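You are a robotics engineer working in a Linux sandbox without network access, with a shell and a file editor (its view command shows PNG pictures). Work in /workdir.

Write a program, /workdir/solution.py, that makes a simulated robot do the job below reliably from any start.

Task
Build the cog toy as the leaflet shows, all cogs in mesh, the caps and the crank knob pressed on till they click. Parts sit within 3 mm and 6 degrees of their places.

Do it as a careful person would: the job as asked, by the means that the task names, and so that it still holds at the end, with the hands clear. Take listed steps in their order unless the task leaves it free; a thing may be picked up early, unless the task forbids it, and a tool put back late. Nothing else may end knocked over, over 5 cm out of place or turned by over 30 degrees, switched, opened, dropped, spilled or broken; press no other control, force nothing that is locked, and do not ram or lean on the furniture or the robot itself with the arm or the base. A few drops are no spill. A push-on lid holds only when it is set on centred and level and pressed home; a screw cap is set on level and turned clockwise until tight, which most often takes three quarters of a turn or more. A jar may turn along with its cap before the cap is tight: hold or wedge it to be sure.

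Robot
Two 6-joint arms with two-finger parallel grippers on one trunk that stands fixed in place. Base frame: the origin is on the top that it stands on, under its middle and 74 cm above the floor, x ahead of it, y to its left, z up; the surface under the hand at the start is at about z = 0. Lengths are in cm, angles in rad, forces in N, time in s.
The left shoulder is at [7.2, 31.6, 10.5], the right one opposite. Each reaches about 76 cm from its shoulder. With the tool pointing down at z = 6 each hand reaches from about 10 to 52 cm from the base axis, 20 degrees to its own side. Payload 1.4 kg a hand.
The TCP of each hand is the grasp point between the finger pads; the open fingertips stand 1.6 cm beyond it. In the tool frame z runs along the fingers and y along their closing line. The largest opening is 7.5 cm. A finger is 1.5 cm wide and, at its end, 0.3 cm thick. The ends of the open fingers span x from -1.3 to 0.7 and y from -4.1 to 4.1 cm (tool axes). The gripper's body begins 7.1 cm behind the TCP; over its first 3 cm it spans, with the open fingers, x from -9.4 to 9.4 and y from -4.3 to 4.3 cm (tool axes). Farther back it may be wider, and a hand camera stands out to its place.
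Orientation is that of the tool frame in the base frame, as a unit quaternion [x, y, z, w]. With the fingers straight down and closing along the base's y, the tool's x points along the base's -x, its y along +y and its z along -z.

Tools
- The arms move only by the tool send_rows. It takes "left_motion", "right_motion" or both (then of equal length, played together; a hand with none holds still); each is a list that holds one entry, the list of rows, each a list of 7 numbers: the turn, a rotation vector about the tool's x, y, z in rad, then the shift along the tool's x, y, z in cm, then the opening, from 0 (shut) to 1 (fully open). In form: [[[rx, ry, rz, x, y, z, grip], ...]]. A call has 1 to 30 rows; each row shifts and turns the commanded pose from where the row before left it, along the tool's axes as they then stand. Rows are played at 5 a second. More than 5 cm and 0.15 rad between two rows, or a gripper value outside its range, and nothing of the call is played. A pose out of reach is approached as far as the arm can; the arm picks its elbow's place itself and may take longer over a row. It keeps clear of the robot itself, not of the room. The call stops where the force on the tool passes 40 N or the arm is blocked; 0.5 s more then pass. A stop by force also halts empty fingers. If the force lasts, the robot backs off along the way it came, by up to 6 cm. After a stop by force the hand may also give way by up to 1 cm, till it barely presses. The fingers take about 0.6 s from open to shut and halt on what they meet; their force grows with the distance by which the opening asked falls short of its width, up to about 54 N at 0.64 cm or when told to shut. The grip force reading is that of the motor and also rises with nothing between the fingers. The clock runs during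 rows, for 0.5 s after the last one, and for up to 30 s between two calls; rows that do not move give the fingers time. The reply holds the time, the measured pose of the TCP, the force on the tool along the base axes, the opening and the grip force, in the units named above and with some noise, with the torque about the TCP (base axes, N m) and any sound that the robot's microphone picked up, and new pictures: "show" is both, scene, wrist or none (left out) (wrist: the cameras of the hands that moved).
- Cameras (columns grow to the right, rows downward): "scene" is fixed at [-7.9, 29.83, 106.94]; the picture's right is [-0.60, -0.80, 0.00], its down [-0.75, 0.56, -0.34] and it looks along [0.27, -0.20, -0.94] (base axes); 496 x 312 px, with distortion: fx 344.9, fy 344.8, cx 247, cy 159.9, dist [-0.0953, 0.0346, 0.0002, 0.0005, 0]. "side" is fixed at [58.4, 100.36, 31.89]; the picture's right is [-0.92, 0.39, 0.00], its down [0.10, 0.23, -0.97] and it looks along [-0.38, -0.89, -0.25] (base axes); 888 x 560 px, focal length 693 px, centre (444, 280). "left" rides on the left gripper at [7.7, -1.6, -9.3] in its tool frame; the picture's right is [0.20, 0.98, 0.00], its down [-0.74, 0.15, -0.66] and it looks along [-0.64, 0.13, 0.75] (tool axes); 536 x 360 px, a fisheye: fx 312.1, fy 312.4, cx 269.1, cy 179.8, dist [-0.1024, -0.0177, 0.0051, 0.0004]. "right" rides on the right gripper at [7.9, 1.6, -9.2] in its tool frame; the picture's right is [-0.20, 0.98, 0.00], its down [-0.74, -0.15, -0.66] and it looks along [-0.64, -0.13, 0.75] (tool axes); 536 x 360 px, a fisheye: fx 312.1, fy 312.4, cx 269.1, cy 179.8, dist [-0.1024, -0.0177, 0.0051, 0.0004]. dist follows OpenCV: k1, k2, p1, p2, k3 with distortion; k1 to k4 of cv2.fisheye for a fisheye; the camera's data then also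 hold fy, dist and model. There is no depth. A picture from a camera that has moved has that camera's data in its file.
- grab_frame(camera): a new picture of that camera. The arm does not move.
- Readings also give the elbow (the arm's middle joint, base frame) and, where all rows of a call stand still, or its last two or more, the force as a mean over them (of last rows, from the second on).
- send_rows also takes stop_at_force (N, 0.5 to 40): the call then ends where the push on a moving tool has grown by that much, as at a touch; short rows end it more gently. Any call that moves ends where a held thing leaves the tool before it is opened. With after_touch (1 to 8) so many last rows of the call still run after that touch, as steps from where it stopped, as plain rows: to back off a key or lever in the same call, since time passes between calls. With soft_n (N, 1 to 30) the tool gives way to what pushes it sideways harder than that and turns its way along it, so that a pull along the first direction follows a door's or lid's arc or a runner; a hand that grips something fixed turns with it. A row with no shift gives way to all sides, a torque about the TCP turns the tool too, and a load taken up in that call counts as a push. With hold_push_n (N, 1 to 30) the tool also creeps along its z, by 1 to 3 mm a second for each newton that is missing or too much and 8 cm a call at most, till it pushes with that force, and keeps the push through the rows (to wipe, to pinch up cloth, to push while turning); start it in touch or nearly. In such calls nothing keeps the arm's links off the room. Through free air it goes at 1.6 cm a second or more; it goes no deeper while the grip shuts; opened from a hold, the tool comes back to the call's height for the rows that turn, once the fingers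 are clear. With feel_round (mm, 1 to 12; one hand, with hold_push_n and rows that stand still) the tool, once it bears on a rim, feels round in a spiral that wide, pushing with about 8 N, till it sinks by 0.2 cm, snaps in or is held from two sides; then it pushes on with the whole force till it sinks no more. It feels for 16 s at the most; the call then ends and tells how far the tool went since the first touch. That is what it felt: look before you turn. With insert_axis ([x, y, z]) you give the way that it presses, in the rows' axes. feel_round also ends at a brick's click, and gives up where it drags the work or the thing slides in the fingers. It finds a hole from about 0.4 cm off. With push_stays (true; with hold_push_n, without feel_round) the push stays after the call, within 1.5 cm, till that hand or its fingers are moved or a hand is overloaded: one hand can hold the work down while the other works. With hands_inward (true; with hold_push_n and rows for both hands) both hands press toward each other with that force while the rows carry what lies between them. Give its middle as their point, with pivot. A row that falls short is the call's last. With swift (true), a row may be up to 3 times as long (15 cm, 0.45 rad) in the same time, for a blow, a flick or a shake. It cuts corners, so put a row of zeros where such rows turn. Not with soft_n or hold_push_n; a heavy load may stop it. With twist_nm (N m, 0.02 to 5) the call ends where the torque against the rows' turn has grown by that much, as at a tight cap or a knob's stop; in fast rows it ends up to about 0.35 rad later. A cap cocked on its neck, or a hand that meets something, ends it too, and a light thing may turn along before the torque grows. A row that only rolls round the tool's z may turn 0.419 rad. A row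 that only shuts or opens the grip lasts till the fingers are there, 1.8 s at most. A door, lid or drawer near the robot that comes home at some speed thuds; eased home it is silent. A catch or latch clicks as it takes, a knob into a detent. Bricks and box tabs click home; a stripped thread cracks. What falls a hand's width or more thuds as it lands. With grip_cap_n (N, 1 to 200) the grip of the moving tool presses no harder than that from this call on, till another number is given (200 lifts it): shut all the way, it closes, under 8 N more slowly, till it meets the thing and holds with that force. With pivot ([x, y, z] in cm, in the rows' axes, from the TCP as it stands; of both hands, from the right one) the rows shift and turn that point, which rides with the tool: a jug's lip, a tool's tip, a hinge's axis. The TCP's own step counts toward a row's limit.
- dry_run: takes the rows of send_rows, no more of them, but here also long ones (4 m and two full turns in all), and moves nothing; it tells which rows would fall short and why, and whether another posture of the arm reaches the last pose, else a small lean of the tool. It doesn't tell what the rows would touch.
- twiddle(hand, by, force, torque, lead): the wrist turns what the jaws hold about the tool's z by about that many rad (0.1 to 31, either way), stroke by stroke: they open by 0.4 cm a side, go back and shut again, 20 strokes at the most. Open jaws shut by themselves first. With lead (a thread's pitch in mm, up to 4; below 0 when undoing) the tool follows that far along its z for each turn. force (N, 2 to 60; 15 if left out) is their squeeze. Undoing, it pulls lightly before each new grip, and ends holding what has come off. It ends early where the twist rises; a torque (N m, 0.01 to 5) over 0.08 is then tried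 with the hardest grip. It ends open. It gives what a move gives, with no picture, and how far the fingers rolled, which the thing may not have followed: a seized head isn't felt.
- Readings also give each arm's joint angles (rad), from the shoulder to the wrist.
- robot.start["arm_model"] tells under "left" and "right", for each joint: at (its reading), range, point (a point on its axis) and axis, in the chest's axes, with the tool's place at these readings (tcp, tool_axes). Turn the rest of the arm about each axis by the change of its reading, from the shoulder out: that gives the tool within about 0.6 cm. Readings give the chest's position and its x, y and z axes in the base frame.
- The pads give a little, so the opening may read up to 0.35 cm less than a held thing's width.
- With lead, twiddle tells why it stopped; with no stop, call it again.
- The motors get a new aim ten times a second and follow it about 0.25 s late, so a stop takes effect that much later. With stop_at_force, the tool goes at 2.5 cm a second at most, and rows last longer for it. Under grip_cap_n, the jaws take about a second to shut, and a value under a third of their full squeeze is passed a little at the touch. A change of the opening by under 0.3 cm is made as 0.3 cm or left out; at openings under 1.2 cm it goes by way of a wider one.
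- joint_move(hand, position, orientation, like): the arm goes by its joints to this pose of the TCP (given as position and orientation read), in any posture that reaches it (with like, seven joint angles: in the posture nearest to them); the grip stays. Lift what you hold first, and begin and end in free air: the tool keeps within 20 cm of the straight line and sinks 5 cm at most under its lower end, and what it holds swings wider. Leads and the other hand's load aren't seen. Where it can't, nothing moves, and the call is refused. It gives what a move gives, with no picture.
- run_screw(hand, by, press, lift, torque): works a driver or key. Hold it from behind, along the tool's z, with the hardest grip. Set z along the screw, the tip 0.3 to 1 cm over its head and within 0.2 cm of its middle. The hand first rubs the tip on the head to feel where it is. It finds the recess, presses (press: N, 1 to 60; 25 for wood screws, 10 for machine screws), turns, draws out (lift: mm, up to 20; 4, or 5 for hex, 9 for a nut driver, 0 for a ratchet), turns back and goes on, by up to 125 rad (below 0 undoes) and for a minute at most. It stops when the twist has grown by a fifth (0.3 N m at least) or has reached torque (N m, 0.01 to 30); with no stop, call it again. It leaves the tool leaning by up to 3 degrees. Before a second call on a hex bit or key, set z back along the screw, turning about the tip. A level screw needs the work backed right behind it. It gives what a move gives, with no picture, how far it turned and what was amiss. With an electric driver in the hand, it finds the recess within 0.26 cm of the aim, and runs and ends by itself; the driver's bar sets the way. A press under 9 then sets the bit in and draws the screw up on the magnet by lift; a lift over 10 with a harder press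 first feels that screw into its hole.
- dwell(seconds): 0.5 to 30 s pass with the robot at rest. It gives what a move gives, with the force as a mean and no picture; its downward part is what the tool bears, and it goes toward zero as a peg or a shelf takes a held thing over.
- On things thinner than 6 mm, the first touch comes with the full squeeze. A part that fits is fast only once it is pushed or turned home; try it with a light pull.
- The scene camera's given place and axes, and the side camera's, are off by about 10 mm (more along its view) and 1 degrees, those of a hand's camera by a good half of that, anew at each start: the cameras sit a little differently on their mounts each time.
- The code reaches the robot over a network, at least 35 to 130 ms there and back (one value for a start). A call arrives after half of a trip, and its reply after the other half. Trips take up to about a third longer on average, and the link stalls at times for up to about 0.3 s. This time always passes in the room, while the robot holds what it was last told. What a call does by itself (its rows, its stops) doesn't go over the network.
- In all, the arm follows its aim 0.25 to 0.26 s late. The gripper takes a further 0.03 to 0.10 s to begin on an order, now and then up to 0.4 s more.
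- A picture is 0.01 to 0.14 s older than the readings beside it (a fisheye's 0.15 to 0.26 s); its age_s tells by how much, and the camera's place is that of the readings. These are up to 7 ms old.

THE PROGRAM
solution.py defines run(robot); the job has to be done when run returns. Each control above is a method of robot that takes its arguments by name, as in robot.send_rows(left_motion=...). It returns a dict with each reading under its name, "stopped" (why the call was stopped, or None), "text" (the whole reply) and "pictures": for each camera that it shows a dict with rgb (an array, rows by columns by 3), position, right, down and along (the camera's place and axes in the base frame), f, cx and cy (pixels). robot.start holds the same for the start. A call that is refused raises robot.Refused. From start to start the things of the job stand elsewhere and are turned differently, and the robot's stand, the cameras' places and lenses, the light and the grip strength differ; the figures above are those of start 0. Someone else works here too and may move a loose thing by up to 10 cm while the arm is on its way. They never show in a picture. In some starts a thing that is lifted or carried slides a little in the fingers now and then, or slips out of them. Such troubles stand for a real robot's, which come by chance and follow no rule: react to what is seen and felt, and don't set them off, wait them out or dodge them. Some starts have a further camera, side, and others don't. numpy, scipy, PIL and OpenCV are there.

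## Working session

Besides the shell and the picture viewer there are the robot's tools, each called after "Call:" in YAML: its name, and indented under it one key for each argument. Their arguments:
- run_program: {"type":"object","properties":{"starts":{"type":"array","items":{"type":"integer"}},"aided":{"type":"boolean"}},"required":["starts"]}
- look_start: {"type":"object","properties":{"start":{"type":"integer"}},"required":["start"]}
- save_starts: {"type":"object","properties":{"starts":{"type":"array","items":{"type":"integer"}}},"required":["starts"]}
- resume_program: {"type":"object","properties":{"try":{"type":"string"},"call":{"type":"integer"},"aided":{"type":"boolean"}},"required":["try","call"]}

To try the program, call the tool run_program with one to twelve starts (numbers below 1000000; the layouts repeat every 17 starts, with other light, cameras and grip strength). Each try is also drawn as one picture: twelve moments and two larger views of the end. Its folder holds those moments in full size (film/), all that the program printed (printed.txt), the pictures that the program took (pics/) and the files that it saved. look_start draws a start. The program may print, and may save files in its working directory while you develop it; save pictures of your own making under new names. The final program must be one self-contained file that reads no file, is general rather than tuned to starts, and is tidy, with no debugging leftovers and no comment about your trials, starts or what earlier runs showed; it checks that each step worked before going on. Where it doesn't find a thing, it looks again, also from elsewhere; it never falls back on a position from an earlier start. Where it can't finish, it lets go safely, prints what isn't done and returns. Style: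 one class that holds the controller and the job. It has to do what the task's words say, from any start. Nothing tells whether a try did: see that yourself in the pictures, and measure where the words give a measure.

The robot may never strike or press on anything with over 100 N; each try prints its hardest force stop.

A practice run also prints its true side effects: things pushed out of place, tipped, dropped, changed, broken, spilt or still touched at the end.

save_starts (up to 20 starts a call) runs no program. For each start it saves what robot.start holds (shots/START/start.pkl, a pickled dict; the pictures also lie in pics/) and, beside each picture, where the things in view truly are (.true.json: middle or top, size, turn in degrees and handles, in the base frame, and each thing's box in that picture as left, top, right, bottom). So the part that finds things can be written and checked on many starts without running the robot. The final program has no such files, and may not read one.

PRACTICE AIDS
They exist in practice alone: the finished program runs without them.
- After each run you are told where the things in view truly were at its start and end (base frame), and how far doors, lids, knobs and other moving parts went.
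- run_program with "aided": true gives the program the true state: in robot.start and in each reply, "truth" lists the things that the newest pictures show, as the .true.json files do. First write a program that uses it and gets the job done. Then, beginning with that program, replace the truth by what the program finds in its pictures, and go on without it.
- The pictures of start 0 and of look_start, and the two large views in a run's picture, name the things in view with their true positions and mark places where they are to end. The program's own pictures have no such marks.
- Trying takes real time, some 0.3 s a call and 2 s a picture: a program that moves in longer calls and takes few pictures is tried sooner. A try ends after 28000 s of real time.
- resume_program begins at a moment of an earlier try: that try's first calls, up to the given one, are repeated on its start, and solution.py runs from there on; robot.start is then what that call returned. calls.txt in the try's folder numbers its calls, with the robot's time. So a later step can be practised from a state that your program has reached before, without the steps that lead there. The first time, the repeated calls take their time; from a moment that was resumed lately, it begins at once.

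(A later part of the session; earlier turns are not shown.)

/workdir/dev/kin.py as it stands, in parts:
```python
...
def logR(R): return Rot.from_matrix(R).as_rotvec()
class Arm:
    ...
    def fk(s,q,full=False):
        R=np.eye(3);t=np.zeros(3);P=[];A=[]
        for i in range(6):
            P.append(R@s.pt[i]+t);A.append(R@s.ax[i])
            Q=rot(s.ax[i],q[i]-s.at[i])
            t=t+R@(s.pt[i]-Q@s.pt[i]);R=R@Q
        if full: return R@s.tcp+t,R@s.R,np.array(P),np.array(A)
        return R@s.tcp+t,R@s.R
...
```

```bash
cd /workdir; cat dev/ba3.py dev/k1.py dev/ba2.py; cat solution.py; cat shots/3/pics/*scene*.true.json | head -60
```

```text
import ba
from ba import *
V0,O0,G1=pickle.load(open('ba.pkl','rb'));G.update(G1);O[:]=O0
L0=len(L);L+=pickle.load(open('../runs/005_start2/log.pkl','rb'))
def grav(a,q):
    p,R,P,A=a.fk(q,True)
    com=[(P[1]+P[2])/2,(P[2]+P[3])/2,P[4],p-9*R[:,2]];m=[1.3,1.0,.6,.9];first=[1,2,3,5]
    return np.array([sum(mm*9.81*np.cross(c-P[j],[0,0,-1.])@A[j]/100 for c,mm,f in zip(com,m,first) if f>=j) for j in range(6)])
KX={'left':np.r_[np.radians([0.74,-0.54,-1.66,3.,3.21,0.29]),-0.38,0.16,0.91,np.radians([0.47,0.09,-0.02,0.,0.06,0.34,0.68,0.72,-0.13]),1.2,-.13,-.05],
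 'right':np.r_[np.radians([-1.66,0.89,-2.78,1.83,-2.35,1.09]),0.55,0.33,-0.48,np.radians([0.18,0.01,0,0,-0.01,0.74,0.58,0.82,-0.49]),.77,-.1,.51]}
def pred(l,x):
    a=arm[l['h']];q=Q(l);p0,R0=a.fk(q);p1,R1=a.fk(q+x[:6]+x[12:18]*grav(a,q));c,R=campose(l['pic'])
    return p1+R1@(R0.T@(c-p0)+x[6:9])+x[18:],R1@R0.T@R@Rot.from_rotvec(x[9:12]).as_matrix()
SH=shapes(G)
def coarse(v):
    l=L[v['i']];pic=l['pic'];img=cv2.GaussianBlur(pic['rgb'].astype(np.float32),(0,0),2)
    gx=cv2.Sobel(img,-1,1,0)/8;gy=cv2.Sobel(img,-1,0,1)/8;XX=[];TT=[]
    for o in O:
        Ro=Rz(o['yaw']);eye=(v['c']-o['t'])@Ro
        if np.linalg.norm(eye)>42:continue
        P,T,Ou,Kp,S,ID=body_edges(SH[o['name']],eye);idx=np.flatnonzero(Kp&S)[::2]
        XX.append(P[idx]@Ro.T+o['t']);TT.append(T[idx]@Ro.T)
    if not XX:return 0
    X=np.vstack(XX);T=np.vstack(TT);u=project(pic,(X-v['c'])@v['R']);ui=u.astype(int).clip(0,[535,359])
    ok=(ui==u.astype(int)).all(1)&~FM[l['h']][ui[:,1],ui[:,0]]&(((X-v['c'])@v['R'])[:,2]>3);X=X[ok];T=T[ok];u=u[ok]
    if len(X)<30:return 0
    t=unit(project(pic,(X+.02*T-v['c'])@v['R'])-u);best=(0,0,0)
    for dx in np.arange(-1.5,1.5,.1):
        for dy in np.arange(-1.5,1.5,.1):
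            ui=project(pic,(X-v['c']-[dx,dy,0])@v['R']).round().astype(int).clip(0,[535,359])
            best=max(best,(np.minimum(np.linalg.norm(gx[ui[:,1],ui[:,0]]*t[:,1:]-gy[ui[:,1],ui[:,0]]*t[:,:1],axis=1),10).mean(),dx,dy))
    v['c']=v['c']+[best[1],best[2],0];return best[0]
def refine(v):
    c0,R0=v['c'],v['R']
    for w in (8,6,4,3,2,2,1.5):
        C=corr(v,w,SH,w>3)
        if not C:return None
        r=np.concatenate([resid(v,c) for c in C]);J=np.array([(np.concatenate([resid(v,c,dv=e*1e-4) for c in C])-r)/1e-4 for e in np.eye(6)]).T
        W=np.concatenate([c['w'] for c in C])/(1+(r/max(.35,w/4))**2)/.5**2;H=J.T@(J*W[:,None]);D=np.diag([1/.6**2]*3+[1/.02**2]*3)
        x=np.linalg.solve(H+D,-J.T@(W*r)-D@np.r_[v['c']-c0,logR(v['R']@R0.T)])
        v['c']=v['c']+x[:3];v['R']=Rot.from_rotvec(x[3:]).as_matrix()@v['R']
    v['H']=H;return np.median(np.abs(r)),len(r),len(C)
if __name__=='__main__':
  out=[]
  for v in V0: refine(v);out.append(v)
  for i,l in enumerate(L):
    if l['tag']!='wide':continue
    c,R=pred(l,KX[l['h']]);v=dict(i=i,c=c,R=R);s=coarse(v)
    if s<3:continue
    e=refine(v)
    if e and e[0]<.27 and e[2]>=3 and e[1]>150: out.append(v)
  print(len(out));pickle.dump(out,open('ba3.pkl','wb'))
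from eng import *
import pickle,sys
from scipy.optimize import least_squares
np.set_printoptions(precision=2,suppress=True,linewidth=200)
L=pickle.load(open('../runs/004_start2/log.pkl','rb'));V,O,G=pickle.load(open('ba.pkl','rb'))
st=pickle.load(open('../shots/2/start.pkl','rb'));arm={h:Arm(st,h) for h in('left','right')}
def Q(l): return np.array(l['r'][l['h']+'_joint angles'])[[0,1,3,4,5,6]]
def grav(a,q):
    p,R,P,A=a.fk(q,True)
    com=[(P[1]+P[2])/2,(P[2]+P[3])/2,P[4],p-9*R[:,2]];m=[1.3,1.0,.6,.9];first=[1,2,3,5]
    return np.array([sum(mm*9.81*np.cross(c-P[j],[0,0,-1.])@A[j]/100 for c,mm,f in zip(com,m,first) if f>=j) for j in range(6)])
def predict(l,x,prev):
    a=arm[l['h']];q=Q(l);p0,R0=a.fk(q);p1,R1=a.fk(q+x[:6]+x[12:18]*grav(a,q)+x[18:24]*np.sign(q-prev));c,R=campose(l['pic'])
    cm=R0.T@(c-p0)+x[6:9];Rm=R0.T@R@Rot.from_rotvec(x[9:12]).as_matrix()
    return p1+R1@cm+x[24:27],R1@Rm
for h in arm:
  D=[d for d in V if L[d['i']]['h']==h]
  for name,sg,sb,sp in (('off',1e-6,1e-6,1e-5),('sag',.02,1e-6,1e-5),('sag+back',.02,.01,1e-5),('+base',.02,.01,.3)):
    def r(x):
        o=[]
        for d in D:
            c,R=predict(L[d['i']],x,Q(L[d['i']-1]));k=1 if L[d['i']]['tag']=='board' else .4;o+=[*(c-d['c'])/.05*k,*logR(R@d['R'].T)/.002*k]
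        return np.r_[o,x[:6]/.04,x[6:9]/.5,x[9:12]/.01,x[12:18]/sg,x[18:24]/sb,x[24:]/sp]
    s=least_squares(r,np.zeros(27),loss='soft_l1',x_scale=np.r_[[.04]*6,[.5]*3,[.01]*3,[sg]*6,[sb]*6,[sp]*3]);x=s.x
    e=s.fun[:-27].reshape(-1,6)*[.05,.05,.05,.1146,.1146,.1146]
    print(h,name,'rms',e[:22].std(0),'cost',s.cost);print('   off',np.degrees(x[:6]),x[6:9],np.degrees(x[9:12]),'sag',np.degrees(x[12:18]),'bl',np.degrees(x[18:24]),x[24:])
    if name=='sag+back':print(e[22:]/.4)
print(grav(arm['right'],Q(L[0])),grav(arm['right'],Q(L[48])))
from ba import *
def coarse(v,W=30):
    l=L[v['i']];pic=l['pic'];img=cv2.GaussianBlur(pic['rgb'].astype(np.float32),(0,0),1.2);SH=shapes(G)
    gx=cv2.Sobel(img,-1,1,0)/8;gy=cv2.Sobel(img,-1,0,1)/8
    o=[o for o in O if o['name']==l['tag']][0];Ro=Rz(o['yaw']);eye=(v['c']-o['t'])@Ro
    P,T,Ou,Kp,S,ID=body_edges(SH[o['name']],eye);idx=np.flatnonzero(Kp)
    d=P[idx]-eye;dist=np.linalg.norm(d,axis=1);idx=idx[body_hit(SH[o['name']],eye,d/dist[:,None])>dist-.25]
    X=(P[idx]@Ro.T+o['t']-v['c'])@v['R'];u=project(pic,X);t=unit(project(pic,X+.02*T[idx]@Ro.T@v['R'])-u)
    best=(0,)
    for dx in range(-W,W+1):
        for dy in range(-W,W+1):
            ui=(u+[dx,dy]).round().astype(int).clip(0,[535,359])
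            s=np.minimum(np.linalg.norm(gx[ui[:,1],ui[:,0]]*t[:,1:]-gy[ui[:,1],ui[:,0]]*t[:,:1],axis=1),12).mean()
            best=max(best,(s,dx,dy))
    m=u.mean(0);a=rays(pic,m);b=rays(pic,m+best[1:]);v['R']=v['R']@Rot.from_rotvec(np.cross(b,a)).as_matrix()
    print(v['i'],best)
allV=V[:];V[:]=[v for v in allV if L[v['i']]['tag']=='board']
bk=['H','rc','ra','ch','chz']+[f'{c}{i}' for i in range(5) for c in 'xyh']
for w in (4,3,2): step(w,[],True)
for w in (3,2,2,1.5): step(w,bk)
for v in allV:
    if L[v['i']]['tag']!='board':coarse(v)
V[:]=allV
for w in (4,3,3,2): step(w,[],True)
fr=[k for k in G if k not in('g1','caph')]
for w in (3,3,2,2,2,1.5,1.5,1.5): step(w,fr)
print({k:round(float(x),3) for k,x in G.items()})
print([(o['name'][:4],(o['t'][:2]-o['t0']).round(2)) for o in O])
draw((30,48,52,56),sc=2.5)
pickle.dump((V,O,G),open('ba.pkl','wb'))
import sys; sys.path.insert(0,'/workdir/dev')
from base import *
def run(robot):
    b=B(robot)
    rng=np.random.default_rng(1)
    for h in ('right','left'):
        p,R=pose(b.r,h)
        for g in (1,.66,.33,0,1):
            b.go(h,p,R,g,still=4); b.snap(h,'finger')
    b.go('right',(30,-12,10),Rz(.5)@DOWN,still=1)
    for roll in (0,1.2,-1.2):
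        b.go('right',(30,-12,10),Rz(.5+roll)@DOWN,still=1)
        p=np.array([27,8,12]);b.go('left',p,b.ori('left',p,35,-30),still=1);b.snap('left','other')
    p=np.array([25,35,13]);b.go('left',p,b.ori('left',p),still=1)
    for h in ('right','left'):
        base=b.arm[h].pt[0];sg=1 if h=='right' else -1
        for az in np.r_[np.linspace(70,-55,22),np.linspace(-55,70,22)]:
            while True:
                r=rng.uniform(20,40);a=np.radians(az*sg)
                p=np.r_[base[:2]+r*np.array([np.cos(a),np.sin(a)]),rng.uniform(11,15)]
                R=b.ori(h,p,rng.uniform(-8,25),rng.uniform(-45,45))
                q,ok=b.arm[h].ik(p,R,b.q(h))
                if ok and b.arm[h].margin(q).min()>0.08: break
            b.go(h,p,R,1.0,still=1); b.snap(h,'wide')
        p=base+[25,0,0];p[2]=13
        b.go(h,p,b.ori(h,p),still=1)
    b.save()
{"time_s": 0.0, "things": [{"name": "cog board", "centre": [28.8, 19.7, 3.7], "size": [29.6, 16.0, 7.5], "yaw": -88.0, "tilt": 0, "foot_top_z": [0.0, 7.5], "box": [222, 116, 295, 163]}, {"name": "red cog", "centre": [18.7, -3.3, 1.1], "size": [8.8, 8.8, 2.2], "yaw": -100.0, "tilt": 0, "foot_top_z": [0.0, 2.2], "box": [303, 158, 328, 183]}, {"name": "tall spacer", "centre": [19.6, 48.5, 1.2], "size": [2.0, 2.0, 2.4], "yaw": 132.0, "tilt": 0, "foot_top_z": [0.0, 2.4], "box": [167, 154, 174, 161]}, {"name": "yellow cog", "centre": [44.8, 30.1, 1.4], "size": [7.8, 7.7, 2.7], "yaw": 127.0, "tilt": 0, "foot_top_z": [0.0, 2.7], "box": [221, 89, 237, 105]}, {"name": "short spacer", "centre": [36.7, 58.8, 0.5], "size": [2.0, 2.0, 0.9], "yaw": 144.0, "tilt": 0, "foot_top_z": [0.0, 0.9], "box": [146, 108, 153, 114]}, {"name": "green cog", "centre": [12.6, -16.7, 1.1], "size": [5.8, 5.6, 2.2], "yaw": 49.0, "tilt": 0, "foot_top_z": [0.0,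 2.2], "box": [344, 182, 362, 199]}, {"name": "short spacer", "centre": [37.5, 52.6, 0.5], "size": [2.0, 2.0, 0.9], "yaw": 180.0, "tilt": 0, "foot_top_z": [0.0, 0.9], "box": [163, 107, 169, 113]}, {"name": "blue cog", "centre": [8.0, 44.8, 1.1], "size": [6.8, 6.8, 2.2], "yaw": -14.0, "tilt": 0, "foot_top_z": [0.0, 2.2], "box": [167, 182, 187, 201]}, {"name": "short spacer", "centre": [39.4, -0.2, 0.5], "size": [2.0, 2.0, 0.9], "yaw": 115.0, "tilt": 0, "foot_top_z": [0.0, 0.9], "box": [306, 111, 312, 117]}, {"name": "purple cog", "centre": [51.3, -11.3, 1.1], "size": [5.8, 5.6, 2.2], "yaw": -170.0, "tilt": 0, "foot_top_z": [0.0, 2.2], "box": [331, 78, 348, 94]}, {"name": "short spacer", "centre": [12.8, 18.2, 0.5], "size": [2.0, 2.0, 0.9], "yaw": -161.0, "tilt": 0, "foot_top_z": [0.0, 0.9], "box": [251, 180, 257, 186]}, {"name": "axle cap", "centre": [44.9, 40.5, 0.8], "size": [2.1, 2.1, 1.5], "yaw": 120.0, "tilt": 0, "foot_top_z": [0.0, 1.5]}, {"name": "axle cap", "centre": [8.8, 55.1, 0.8], "size": [2.1, 2.1, 1.5], "yaw": -174.0, "tilt": 0, "foot_top_z": [0.0, 1.5], "box": [146, 183, 153, 189]}, {"name": "axle cap", "centre": [25.8, 52.1, 0.8], "size": [2.1, 2.1, 1.5], "yaw": 178.0, "tilt": 0, "foot_top_z": [0.0, 1.5], "box": [160, 137, 167, 144]}, {"name": "axle cap", "centre": [29.4, -7.7, 0.8], "size": [2.1, 2.1, 1.5], "yaw": -26.0, "tilt": 0, "foot_top_z": [0.0, 1.5], "box": [326, 139, 333, 145]}, {"name": "axle cap", "centre": [40.9, 9.8, 0.8], "size": [2.1, 2.1, 1.5], "yaw": 137.0, "tilt": 0, "foot_top_z": [0.0, 1.5], "box": [279, 105, 285, 112]}]}
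```

View /workdir/v/scene_0.png

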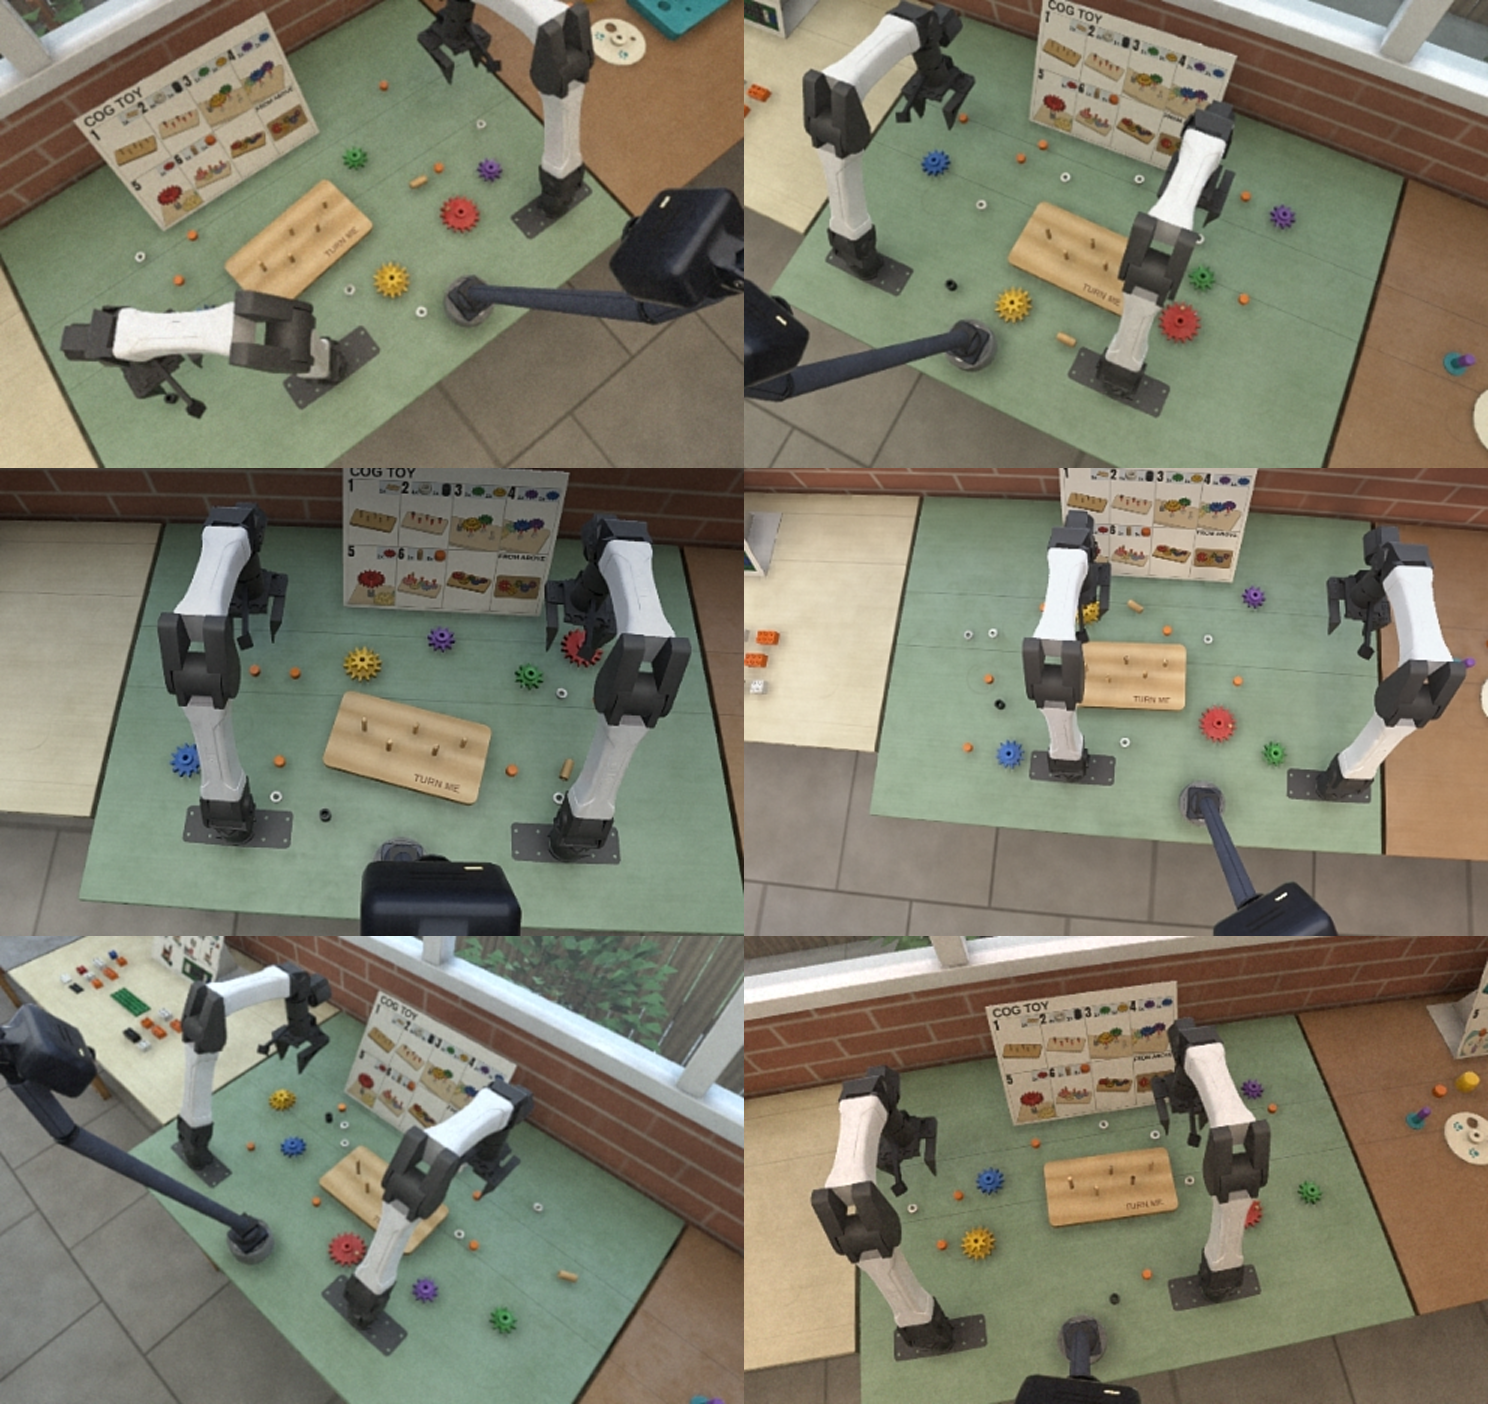

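```bash
cd /workdir/dev; cat > show.py <<'E'
import numpy as np,cv2,pickle,sys
def mont(ims,cols=3,out='/workdir/v/a.png',sc=1):
    h=max(i.shape[0] for i in ims);w=max(i.shape[1] for i in ims)
    rows=-(-len(ims)//cols);M=np.zeros((rows*h,cols*w,3),np.uint8)
    for k,i in enumerate(ims):M[k//cols*h:k//cols*h+i.shape[0],k%cols*w:k%cols*w+i.shape[1]]=i
    if sc!=1:M=cv2.resize(M,None,fx=sc,fy=sc,interpolation=cv2.INTER_CUBIC if sc>1 else cv2.INTER_AREA)
    cv2.imwrite(out,M[...,::-1])
E
python -c "
from show import *
L=pickle.load(open('../runs/003_start2/log.pkl','rb'));print(len(L),[l['tag'] for l in L])
L4=pickle.load(open('../runs/004_start2/log.pkl','rb'));print(len(L4),[l['tag'] for l in L4])
L5=pickle.load(open('../runs/005_start2/log.pkl','rb'))
mont([l['pic']['rgb'] for l in L[:3]+[L4[3],L4[30],L4[52]]+L5[5:8]+[L5[10],L5[20],L5[30]]])
"; cat ../runs/004_start2/calls.txt | head -20; ls ../runs/004_start2
```

```text
10 [None, None, None, None, None, None, None, None, None, None]
62 ['board', 'board', 'board', 'board', 'board', 'board', 'board', 'board', 'board', 'board', 'board', 'board', 'board', 'board', 'board', 'board', 'board', 'board', 'board', 'board', 'board', 'board', 'home', 'board', 'board', 'board', 'board', 'board', 'board', 'board', 'board', 'board', 'board', 'board', 'board', 'board', 'board', 'board', 'board', 'board', 'board', 'board', 'board', 'board', 'board', 'home', 'red cog', 'red cog', 'red cog', 'red cog', 'green cog', 'green cog', 'green cog', 'green cog', 'yellow cog', 'yellow cog', 'yellow cog', 'yellow cog', 'blue cog', 'blue cog', 'blue cog', 'blue cog']
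1 3.2 s send_rows
2 3.2 s grab_frame
3 4.8 s send_rows
4 4.8 s grab_frame
5 6.6 s send_rows
6 6.6 s grab_frame
7 8.2 s send_rows
8 8.3 s grab_frame
9 9.6 s send_rows
10 9.7 s grab_frame
11 10.8 s send_rows
12 10.9 s grab_frame
13 12.4 s send_rows
14 12.5 s grab_frame
15 13.8 s send_rows
16 13.9 s grab_frame
17 15.8 s send_rows
18 15.9 s grab_frame
19 17.3 s send_rows
20 17.3 s grab_frame
calls.txt
film
film.png
log.pkl
pics
printed.txt
solution.py
```

View /workdir/v/a.png

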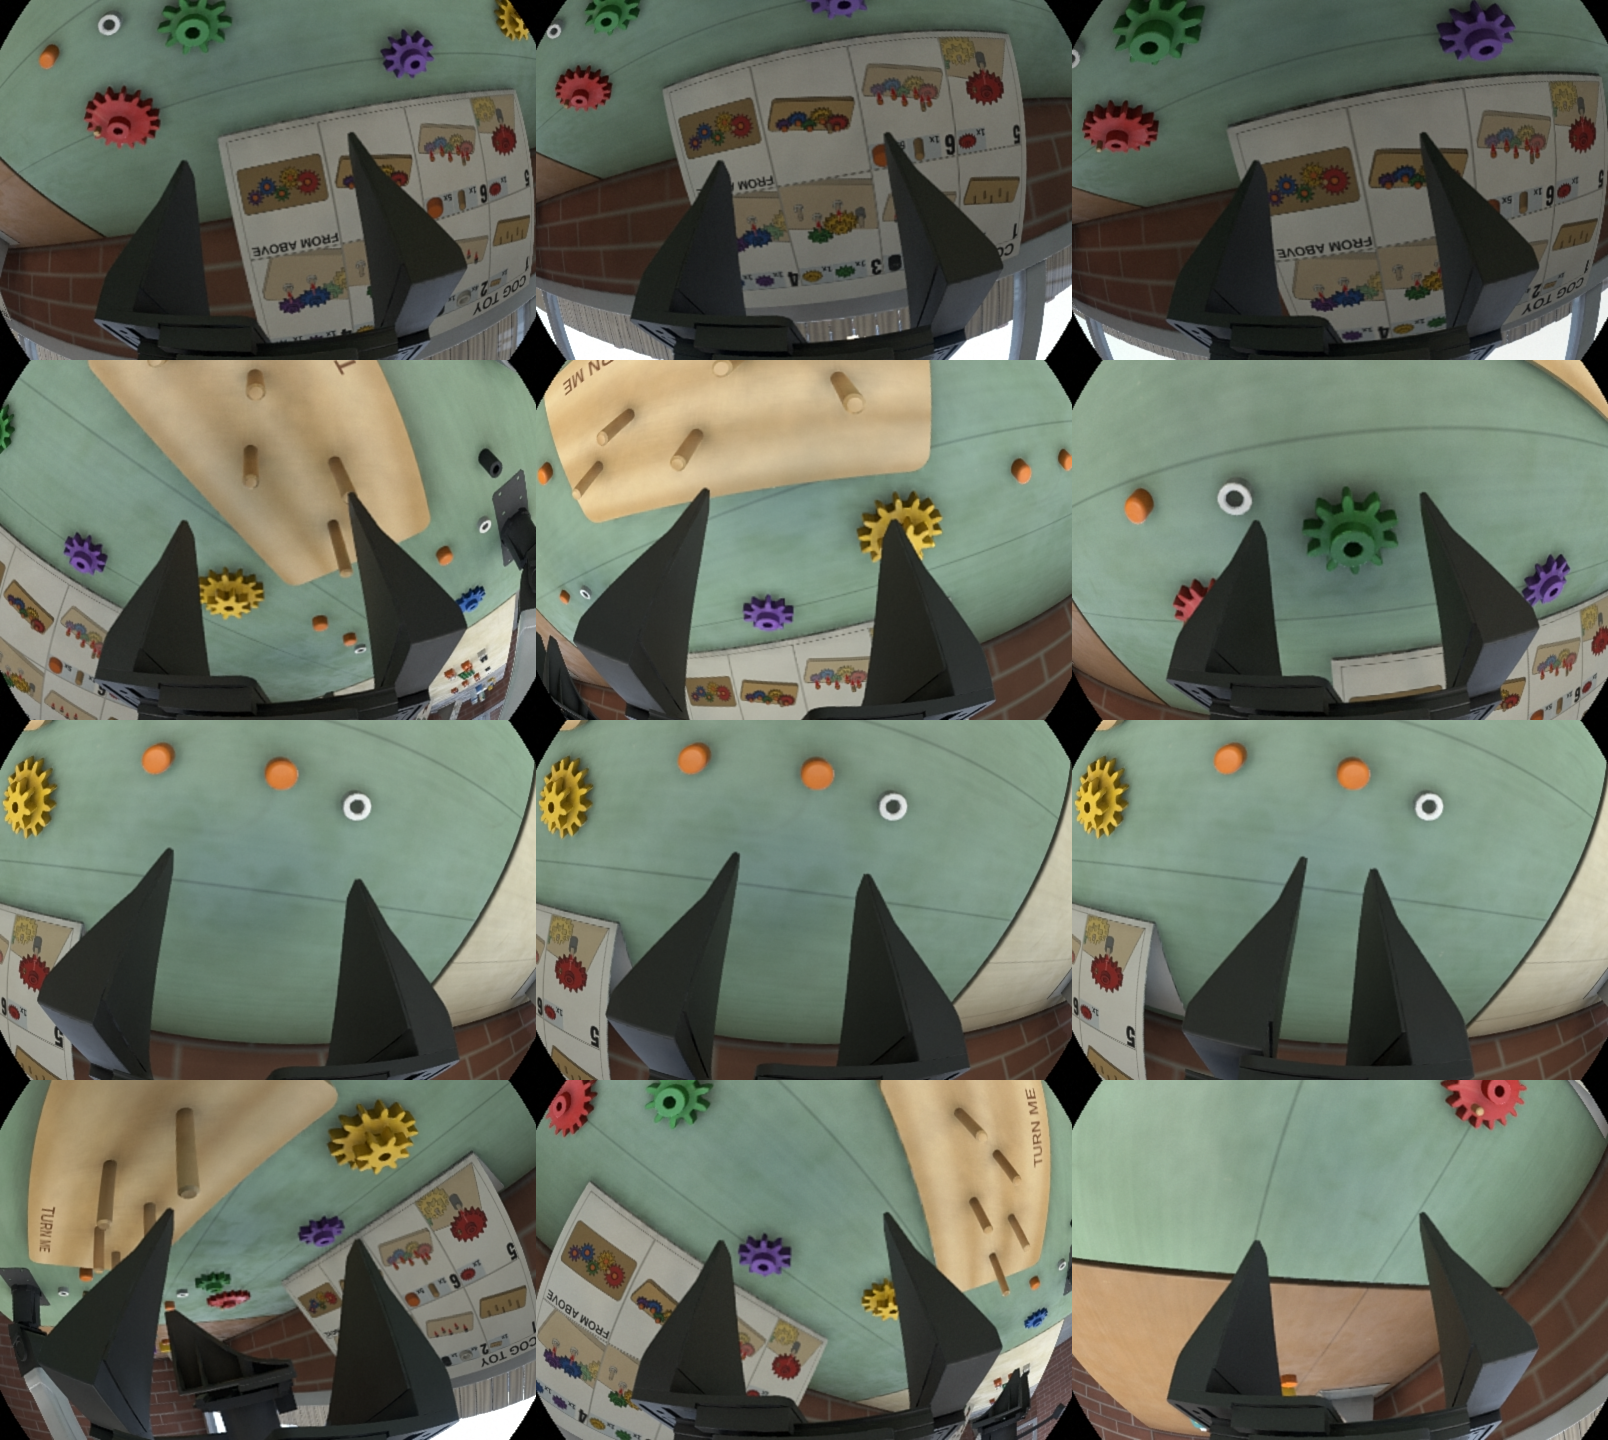

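```bash
cd /workdir/dev; cat > c1.py <<'E'
from eng import *
from show import *
import json,glob,collections
np.set_printoptions(precision=2,suppress=True,linewidth=200)
S=collections.defaultdict(list);sizes=collections.Counter()
for s in range(34):
    st=pickle.load(open(f'../shots/{s}/start.pkl','rb'))
    for cam,pic in st['pictures'].items():
        f=glob.glob(f'../shots/{s}/pics/*{cam}.true.json')
        if not f: continue
        T=json.load(open(f[0]))['things']
        im=pic['rgb'].astype(np.float32)
        l=np.log(im+4);ch=np.dstack([l[...,0]-l[...,1],l[...,2]-l[...,1]])
        m=(ch[...,0]<-.08)&(ch[...,0]>-.5)&(ch[...,1]<-.02)&(ch[...,1]>-.45)&(im[...,1]>50)
        if m.sum()<500: print('no table',s,cam);continue
        tab=np.median(im[m],0);S[cam,'table'].append([*np.median(ch[m],0),tab[1]])
        for t in T:
            sizes[t['name'],tuple(np.round(t['size'],0))]+=1
            if 'box' not in t or cam=='side':continue
            x0,y0,x1,y1=t['box'];sub=im[max(y0,0):y1+1,max(x0,0):x1+1].reshape(-1,3)
            if len(sub)<9:continue
            d=np.log(sub+4)-np.log(tab+4);c=np.c_[d[:,0]-d[:,1],d[:,2]-d[:,1],d[:,1]]
            k=np.linalg.norm(c*[1,1,.5 if 'spacer' in t['name'] else 0],axis=1)
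            if 'short' in t['name']:k=d.mean(1)
            ok=(sub.max(1)-sub.min(1)>25)|('spacer' in t['name'])
            if ok.sum()<5:continue
            c=c[ok];k=k[ok]
            S['scene' if cam=='scene' else 'wrist',t['name']].append(np.median(c[k>=np.percentile(k,60)],0))
for k in sorted(S):
    a=np.array(S[k]);print(k,len(a),np.percentile(a,[5,50,95],axis=0).T.ravel())
for k in sorted(sizes):print(k,sizes[k])
E
python c1.py
```

```text
no table 7 scene
no table 22 scene
('left', 'table') 34 [ -0.18  -0.12  -0.08  -0.23  -0.18  -0.12 115.3  142.   168.4 ]
('right', 'table') 34 [ -0.18  -0.12  -0.09  -0.22  -0.17  -0.13 133.2  149.5  184.7 ]
('scene', 'axle cap') 138 [ 0.5   0.57  0.64 -0.56 -0.35 -0.25 -0.65 -0.19 -0.04]
('scene', 'blue cog') 30 [-0.41 -0.27 -0.16  0.55  0.63  0.69 -0.9  -0.49 -0.31]
('scene', 'cog board') 32 [ 0.29  0.31  0.34 -0.18 -0.15 -0.13 -0.01  0.06  0.13]
('scene', 'crank knob') 2 [ 0.28  0.3   0.31 -0.21 -0.21 -0.2  -0.36 -0.24 -0.13]
('scene', 'green cog') 30 [-0.53 -0.38 -0.28 -0.55 -0.38 -0.3  -0.65 -0.23 -0.05]
('scene', 'purple cog') 32 [ 0.4   0.46  0.56  0.64  0.73  0.83 -1.12 -0.81 -0.56]
('scene', 'red cog') 30 [ 0.89  0.99  1.08  0.04  0.1   0.14 -1.04 -0.72 -0.61]
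('scene', 'short spacer') 101 [0.09 0.1  0.14 0.09 0.11 0.13 0.11 0.25 0.39]
('scene', 'table') 32 [ -0.16  -0.11  -0.09  -0.23  -0.19  -0.12 118.75 143.5  170.7 ]
('scene', 'tall spacer') 29 [-0.04  0.01  0.1  -0.06  0.03  0.11 -1.61 -1.09 -0.73]
('scene', 'yellow cog') 31 [ 0.31  0.34  0.38 -1.02 -0.75 -0.65 -0.34 -0.08  0.05]
('side', 'table') 34 [ -0.18  -0.11  -0.09  -0.25  -0.18  -0.11 130.15 157.5  177.4 ]
('wrist', 'axle cap') 143 [ 0.01  0.67  0.72 -0.71 -0.55 -0.   -0.91 -0.39  0.05]
('wrist', 'blue cog') 23 [-0.45 -0.26  0.69 -0.05  0.63  0.71 -1.15 -0.42  0.06]
('wrist', 'cog board') 58 [ 0.    0.31  0.36 -0.56 -0.15 -0.02 -0.22  0.05  0.18]
('wrist', 'crank knob') 3 [ 0.06  0.33  0.37 -0.26 -0.22 -0.06 -0.32 -0.08  0.02]
('wrist', 'green cog') 26 [-0.59 -0.38  0.43 -0.66 -0.38  0.51 -0.79 -0.28  0.04]
('wrist', 'purple cog') 34 [-0.01  0.48  0.59 -0.61  0.73  0.88 -1.31 -0.83  0.04]
('wrist', 'red cog') 25 [-0.02  0.95  1.11 -0.21  0.04  0.13 -1.15 -0.73  0.08]
('wrist', 'short spacer') 117 [-0.    0.12  0.16 -0.01  0.11  0.15  0.    0.19  0.41]
('wrist', 'tall spacer') 27 [ 0.01  0.05  0.19 -0.02  0.05  0.09 -1.59 -1.28 -0.26]
('wrist', 'yellow cog') 28 [-0.    0.34  0.6  -1.2  -0.64 -0.01 -0.7  -0.06  0.17]
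('axle cap', (np.float64(2.0), np.float64(2.0), np.float64(2.0))) 666
('blue cog', (np.float64(7.0), np.float64(7.0), np.float64(2.0))) 134
('cog board', (np.float64(30.0), np.float64(16.0), np.float64(8.0))) 134
('crank knob', (np.float64(2.0), np.float64(2.0), np.float64(4.0))) 12
('green cog', (np.float64(6.0), np.float64(6.0), np.float64(2.0))) 134
('purple cog', (np.float64(6.0), np.float64(6.0), np.float64(2.0))) 134
('red cog', (np.float64(9.0), np.float64(9.0), np.float64(2.0))) 134
('short spacer', (np.float64(2.0), np.float64(2.0), np.float64(1.0))) 528
('tall spacer', (np.float64(2.0), np.float64(2.0), np.float64(2.0))) 134
('yellow cog', (np.float64(8.0), np.float64(8.0), np.float64(3.0))) 134
```

```bash
cd /workdir/dev; python -c "
from show import *
ims=[]
for s in (7,22,24,9):
    st=pickle.load(open(f'../shots/{s}/start.pkl','rb'))
    ims+=[st['pictures'][c]['rgb'] for c in ('scene','left','right')]
mont(ims)
"
```

```text
(no output)
```

View /workdir/v/a.png

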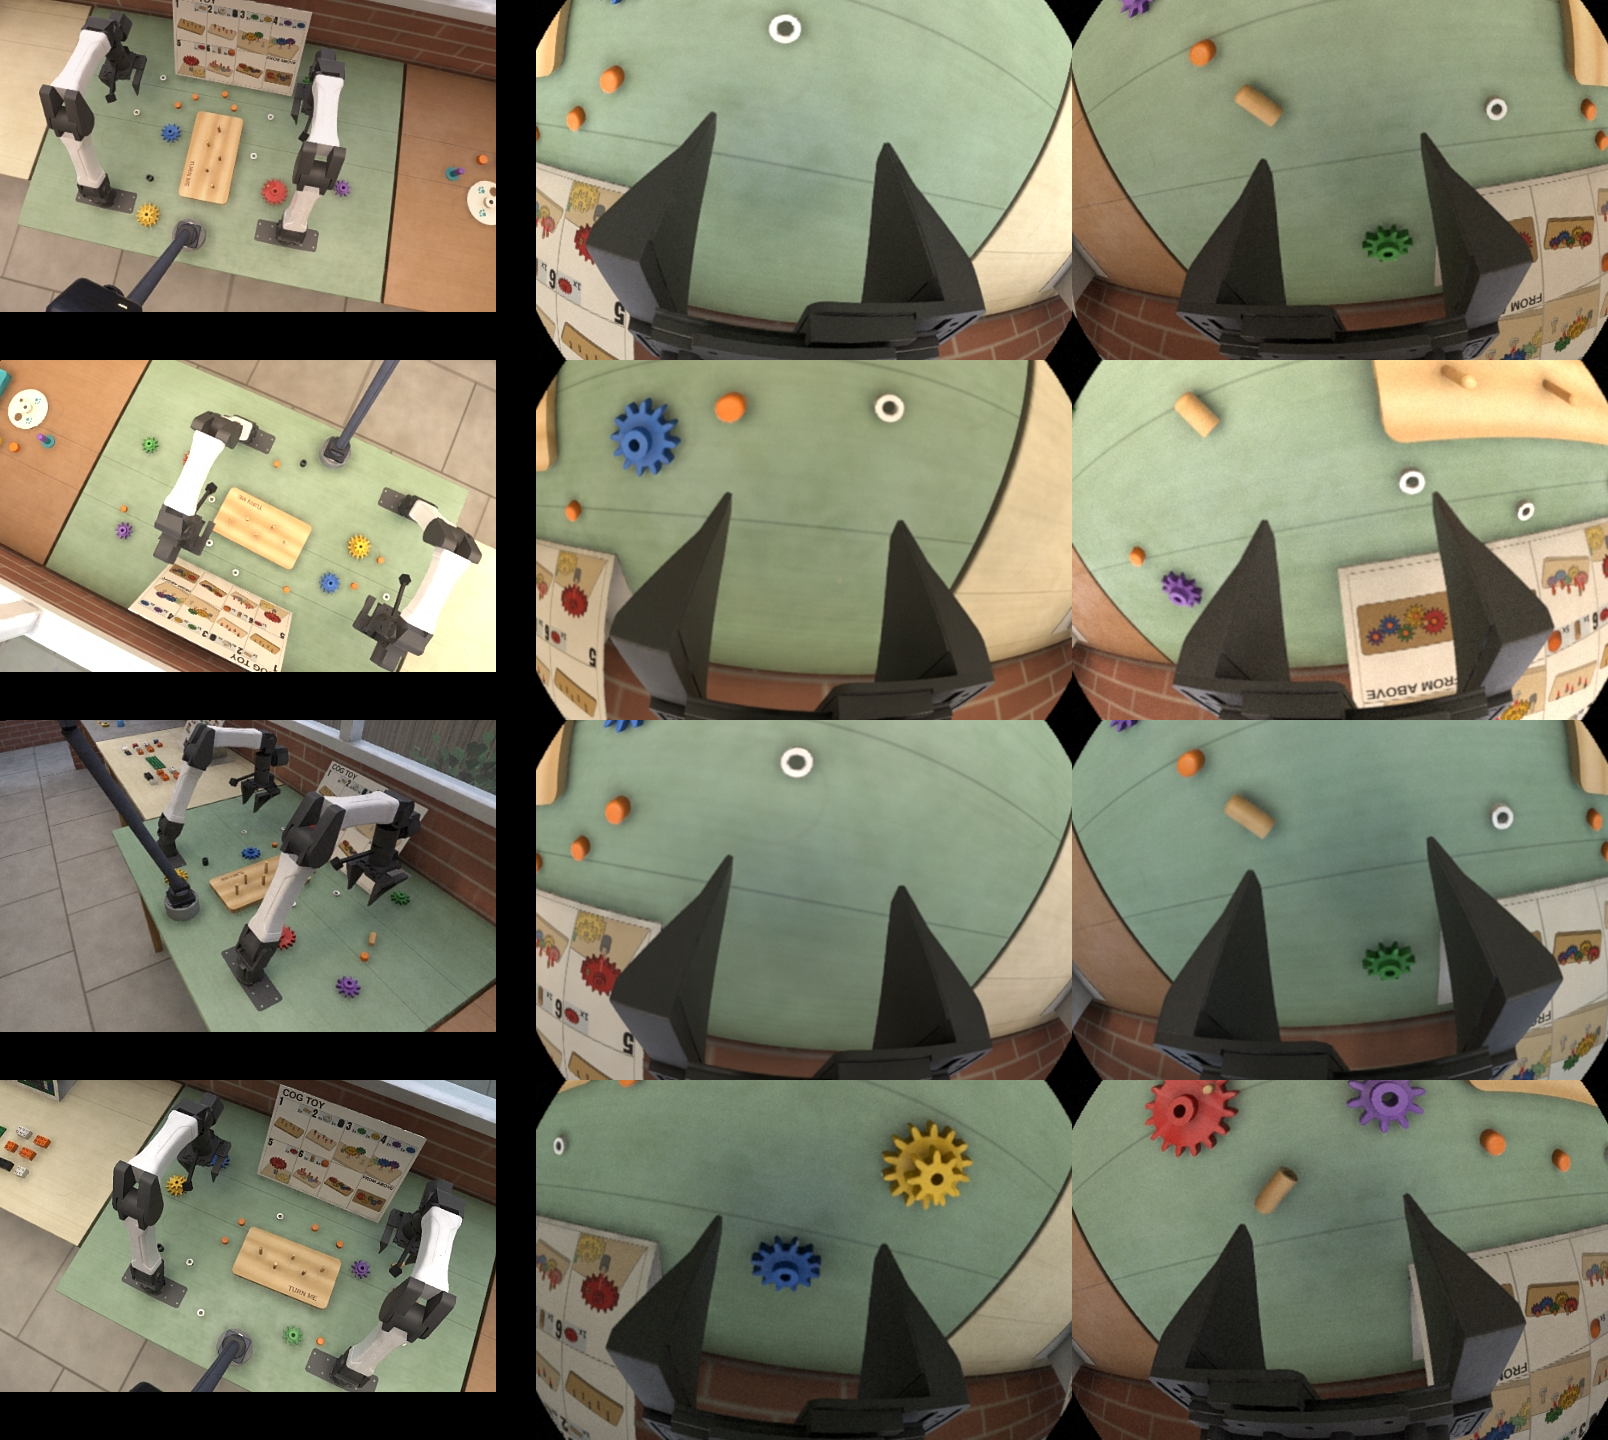

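```bash
cd /workdir/dev; df -h /workdir | tail -1; python -c "
from kin import *
import pickle
np.set_printoptions(precision=3,suppress=True,linewidth=200)
st=pickle.load(open('../shots/2/start.pkl','rb'))
print(st.keys())
for h in ('left','right'):
  a=Arm(st,h);print(a.at,a.rng.T)
  p,R,P,A=a.fk(np.zeros(6),True);print(np.c_[P,A]);print(p,R)
for s in (0,1,5,19):
  st=pickle.load(open(f'../shots/{s}/start.pkl','rb'));a=Arm(st,'right');p,R,P,A=a.fk(np.zeros(6),True);print(P[[0,3,5]].ravel(),p,st['chest position'])
st=pickle.load(open('../shots/2/start.pkl','rb'))
L=pickle.load(open('../runs/005_start2/log.pkl','rb'))
E=[]
for l in L:
  h=l['h'];a=Arm(st,h);p,R=a.fk(np.array(l['r'][h+'_joint angles'])[a.idx]);E.append(np.r_[p-l['r'][h+'_position'],np.degrees(logR(R@Rot.from_quat(l['r'][h+'_orientation']).as_matrix().T))])
print(np.abs(E).max(0),np.std(E,0))
print(L[20]['r']);print({k:v for k,v in L[20]['pic'].items() if k!='rgb'})
"; ls ../runs/005_start2/pics | head -4; cat ../runs/005_start2/pics/$(ls ../runs/005_start2/pics | grep json | tail -1)
```

```text
/dev/vda        252G  1.7G   80G   3% /
dict_keys(['stopped', 'text', 'time', 'left_position', 'left_orientation', 'left_force', 'left_moment', 'left_opening', 'left_grasp_force', 'left_joint angles', 'left_elbow', 'right_position', 'right_orientation', 'right_force', 'right_moment', 'right_opening', 'right_grasp_force', 'right_joint angles', 'right_elbow', 'chest position', 'chest axes', 'pictures', 'arm_model'])
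[0.007 0.439 1.333 1.377 1.567 0.007] [[-2.583 -1.536  0.035 -1.536  0.035 -2.059]
 [ 3.019  2.059  3.054  1.536  3.107  2.059]]
[[ 5.99  30.02   6.42   0.     0.    -1.   ]
 [ 7.99  30.013 10.51  -0.     1.     0.   ]
 [ 7.989 30.017 36.917 -0.     1.    -0.   ]
 [ 1.994 30.014 61.413 -0.     1.    -0.   ]
 [-1.956 30.019 68.811 -1.    -0.    -0.   ]
 [ 1.995 26.487 68.81  -0.     1.    -0.   ]]
[ 6.389 13.391 68.817] [[ 1. -0.  0.]
 [ 0.  0. -1.]
 [ 0.  1.  0.]]
[0.007 0.454 1.282 1.423 1.571 0.006] [[-2.583 -1.536  0.035 -1.536  0.035 -2.059]
 [ 3.019  2.059  3.054  1.536  3.107  2.059]]
[[  5.99  -29.98    6.42    0.      0.      1.   ]
 [  7.99  -29.975  10.51   -0.      1.      0.   ]
 [  7.992 -29.973  36.91   -0.      1.     -0.   ]
 [  1.989 -29.975  61.407  -0.      1.     -0.   ]
 [ -1.962 -29.984  68.809   1.      0.     -0.   ]
 [  1.986 -26.453  68.808  -0.      1.     -0.   ]]
[  6.384 -13.353  68.808] [[ 1. -0. -0.]
 [ 0.  0.  1.]
 [-0. -1.  0.]]
[  6.    -30.      6.42    2.002 -29.995  61.419   2.009 -26.472  68.826] [  6.409 -13.379  68.826] [0.0, 0.0, 10.51]
[  5.99  -30.01    6.41    1.993 -30.01   61.411   1.996 -26.484  68.803] [  6.401 -13.379  68.8  ] [-0.01, -0.01, 10.5]
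[  6.01  -29.99    6.42    2.018 -29.991  61.411   2.019 -26.454  68.811] [  6.42  -13.363  68.81 ] [0.01, 0.01, 10.51]
[  5.99  -30.      6.4     1.993 -30.002  61.403   1.994 -26.472  68.792] [  6.399 -13.365  68.796] [-0.01, -0.0, 10.49]
[0.057 0.075 0.104 0.162 0.142 0.177] [0.02  0.023 0.025 0.059 0.061 0.064]
{'stopped': None, 'text': "time: 56.4\nleft_position: [25.13, 34.91, 13.02]\nleft_orientation: [-0.125, 0.992, -0.004, 0.005]\nleft_force: [-0.3, -0.4, -0.5]\nleft_moment: [-0.01, 0.01, -0.01]\nleft_opening: 7.46\nleft_grasp_force: 0.0\nleft_joint angles: [-0.257, -0.124, 0.0, 1.92, 1.337, 1.562, -0.007]\nleft_elbow: [4.79, 29.69, 36.71]\nright_position: [34.37, -14.89, 14.12]\nright_orientation: [-0.534, 0.839, -0.007, 0.106]\nright_force: [-1.2, -0.3, 0.6]\nright_moment: [-0.04, 0.01, -0.03]\nright_opening: 7.42\nright_grasp_force: 0.1\nright_joint angles: [0.571, 0.129, 0.0, 1.614, 1.183, 1.585, -0.565]\nright_elbow: [10.6, -27.11, 36.7]\nright joints allow a turn about the tool's z of: [2.793, -1.396]\nchest position: [-0.01, 0.02, 10.51]\nchest axes: [[1.0, 0.0, 0.0], [0.0, 1.0, 0.0], [0.0, 0.0, 1.0]]", 'time': 56.4, 'left_position': [25.13, 34.91, 13.02], 'left_orientation': [-0.125, 0.992, -0.004, 0.005], 'left_force': [-0.3, -0.4, -0.5], 'left_moment': [-0.01, 0.01, -0.01], 'left_opening': 7.46, 'left_grasp_force': 0.0, 'left_joint angles': [-0.257, -0.124, 0.0, 1.92, 1.337, 1.562, -0.007], 'left_elbow': [4.79, 29.69, 36.71], 'right_position': [34.37, -14.89, 14.12], 'right_orientation': [-0.534, 0.839, -0.007, 0.106], 'right_force': [-1.2, -0.3, 0.6], 'right_moment': [-0.04, 0.01, -0.03], 'right_opening': 7.42, 'right_grasp_force': 0.1, 'right_joint angles': [0.571, 0.129, 0.0, 1.614, 1.183, 1.585, -0.565], 'right_elbow': [10.6, -27.11, 36.7], "right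 joints allow a turn about the tool's z of": [2.793, -1.396], 'chest position': [-0.01, 0.02, 10.51], 'chest axes': [[1.0, 0.0, 0.0], [0.0, 1.0, 0.0], [0.0, 0.0, 1.0]], 'truth': [{'name': 'cog board', 'centre': [22.9, -0.6, 3.7], 'size': [29.6, 16.0, 7.5], 'yaw': -103.0, 'tilt': 0, 'foot_top_z': [0.0, 7.5]}, {'name': 'red cog', 'centre': [46.7, -36.4, 1.1], 'size': [8.8, 8.8, 2.2], 'yaw': -103.0, 'tilt': 0, 'foot_top_z': [0.0, 2.2]}, {'name': 'tall spacer', 'centre': [8.8, 14.0, 1.2], 'size': [2.0, 2.0, 2.4], 'yaw': -39.0, 'tilt': 0, 'foot_top_z': [0.0, 2.4]}, {'name': 'yellow cog', 'centre': [40.3, 9.1, 1.4], 'size': [7.8, 7.7, 2.7], 'yaw': -106.0, 'tilt': 0, 'foot_top_z': [0.0, 2.7]}, {'name': 'short spacer', 'centre': [38.9, 36.5, 0.5], 'size': [2.0, 2.0, 0.9], 'yaw': -115.0, 'tilt': 0, 'foot_top_z': [0.0, 0.9]}, {'name': 'green cog', 'centre': [39.4, -24.8, 1.1], 'size': [5.8, 5.6, 2.2], 'yaw': 0.0, 'tilt': 0, 'foot_top_z': [0.0, 2.2]}, {'name': 'short spacer', 'centre': [11.9, 23.5, 0.5], 'size': [2.0, 2.0, 0.9], 'yaw': 74.0, 'tilt': 0, 'foot_top_z': [0.0, 0.9]}, {'name': 'blue cog', 'centre': [18.1, 41.3, 1.1], 'size': [6.8, 6.8, 2.2], 'yaw': 75.0, 'tilt': 0, 'foot_top_z': [0.0, 2.2]}, {'name': 'short spacer', 'centre': [14.3, -29.1, 0.5], 'size': [2.0, 2.0, 0.9], 'yaw': 34.0, 'tilt': 0, 'foot_top_z': [0.0, 0.9]}, {'name': 'purple cog', 'centre': [47.1, -6.9, 1.1], 'size': [5.8, 5.6, 2.2], 'yaw': -62.0, 'tilt': 0, 'foot_top_z': [0.0, 2.2]}, {'name': 'short spacer', 'centre': [35.9, -31.2, 0.5], 'size': [2.0, 2.0, 0.9], 'yaw': 150.0, 'tilt': 0, 'foot_top_z': [0.0, 0.9]}, {'name': 'axle cap', 'centre': [37.7, 30.8, 0.8], 'size': [2.1, 2.1, 1.5], 'yaw': 150.0, 'tilt': 0, 'foot_top_z': [0.0, 1.5]}, {'name': 'axle cap', 'centre': [18.8, 23.6, 0.8], 'size': [2.1, 2.1, 1.5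], 'yaw': 91.0, 'tilt': 0, 'foot_top_z': [0.0, 1.5]}, {'name': 'axle cap', 'centre': [37.6, 22.6, 0.8], 'size': [2.1, 2.1, 1.5], 'yaw': 176.0, 'tilt': 0, 'foot_top_z': [0.0, 1.5]}, {'name': 'axle cap', 'centre': [35.1, -38.7, 0.8], 'size': [2.1, 2.1, 1.5], 'yaw': 165.0, 'tilt': 0, 'foot_top_z': [0.0, 1.5]}, {'name': 'axle cap', 'centre': [19.2, -20.4, 0.8], 'size': [2.1, 2.1, 1.5], 'yaw': -146.0, 'tilt': 0, 'foot_top_z': [0.0, 1.5]}]}
{'position': array([ 28.  , -22.18,  21.6 ]), 'right': array([-0.793,  0.603, -0.086]), 'down': array([0.316, 0.529, 0.787]), 'along': array([ 0.52 ,  0.598, -0.61 ]), 'f': 312.1, 'cx': 269.1, 'cy': 179.8, 'fy': 312.4, 'dist': array([-0.102, -0.018,  0.005,  0.   ]), 'model': 'fisheye', 'age_s': 0.225}
000_left.json
000_left.png
000_right.json
000_right.png
{"position": [13.96, 14.75, 17.84], "right": [0.99, 0.0696, 0.1231], "down": [-0.0795, -0.4462, 0.8914], "along": [0.117, -0.8922, -0.4361], "f": 312.1, "cx": 269.1, "cy": 179.8, "fy": 312.4, "dist": [-0.1024, -0.0177, 0.0051, 0.0004], "model": "fisheye", "age_s": 0.242}
```

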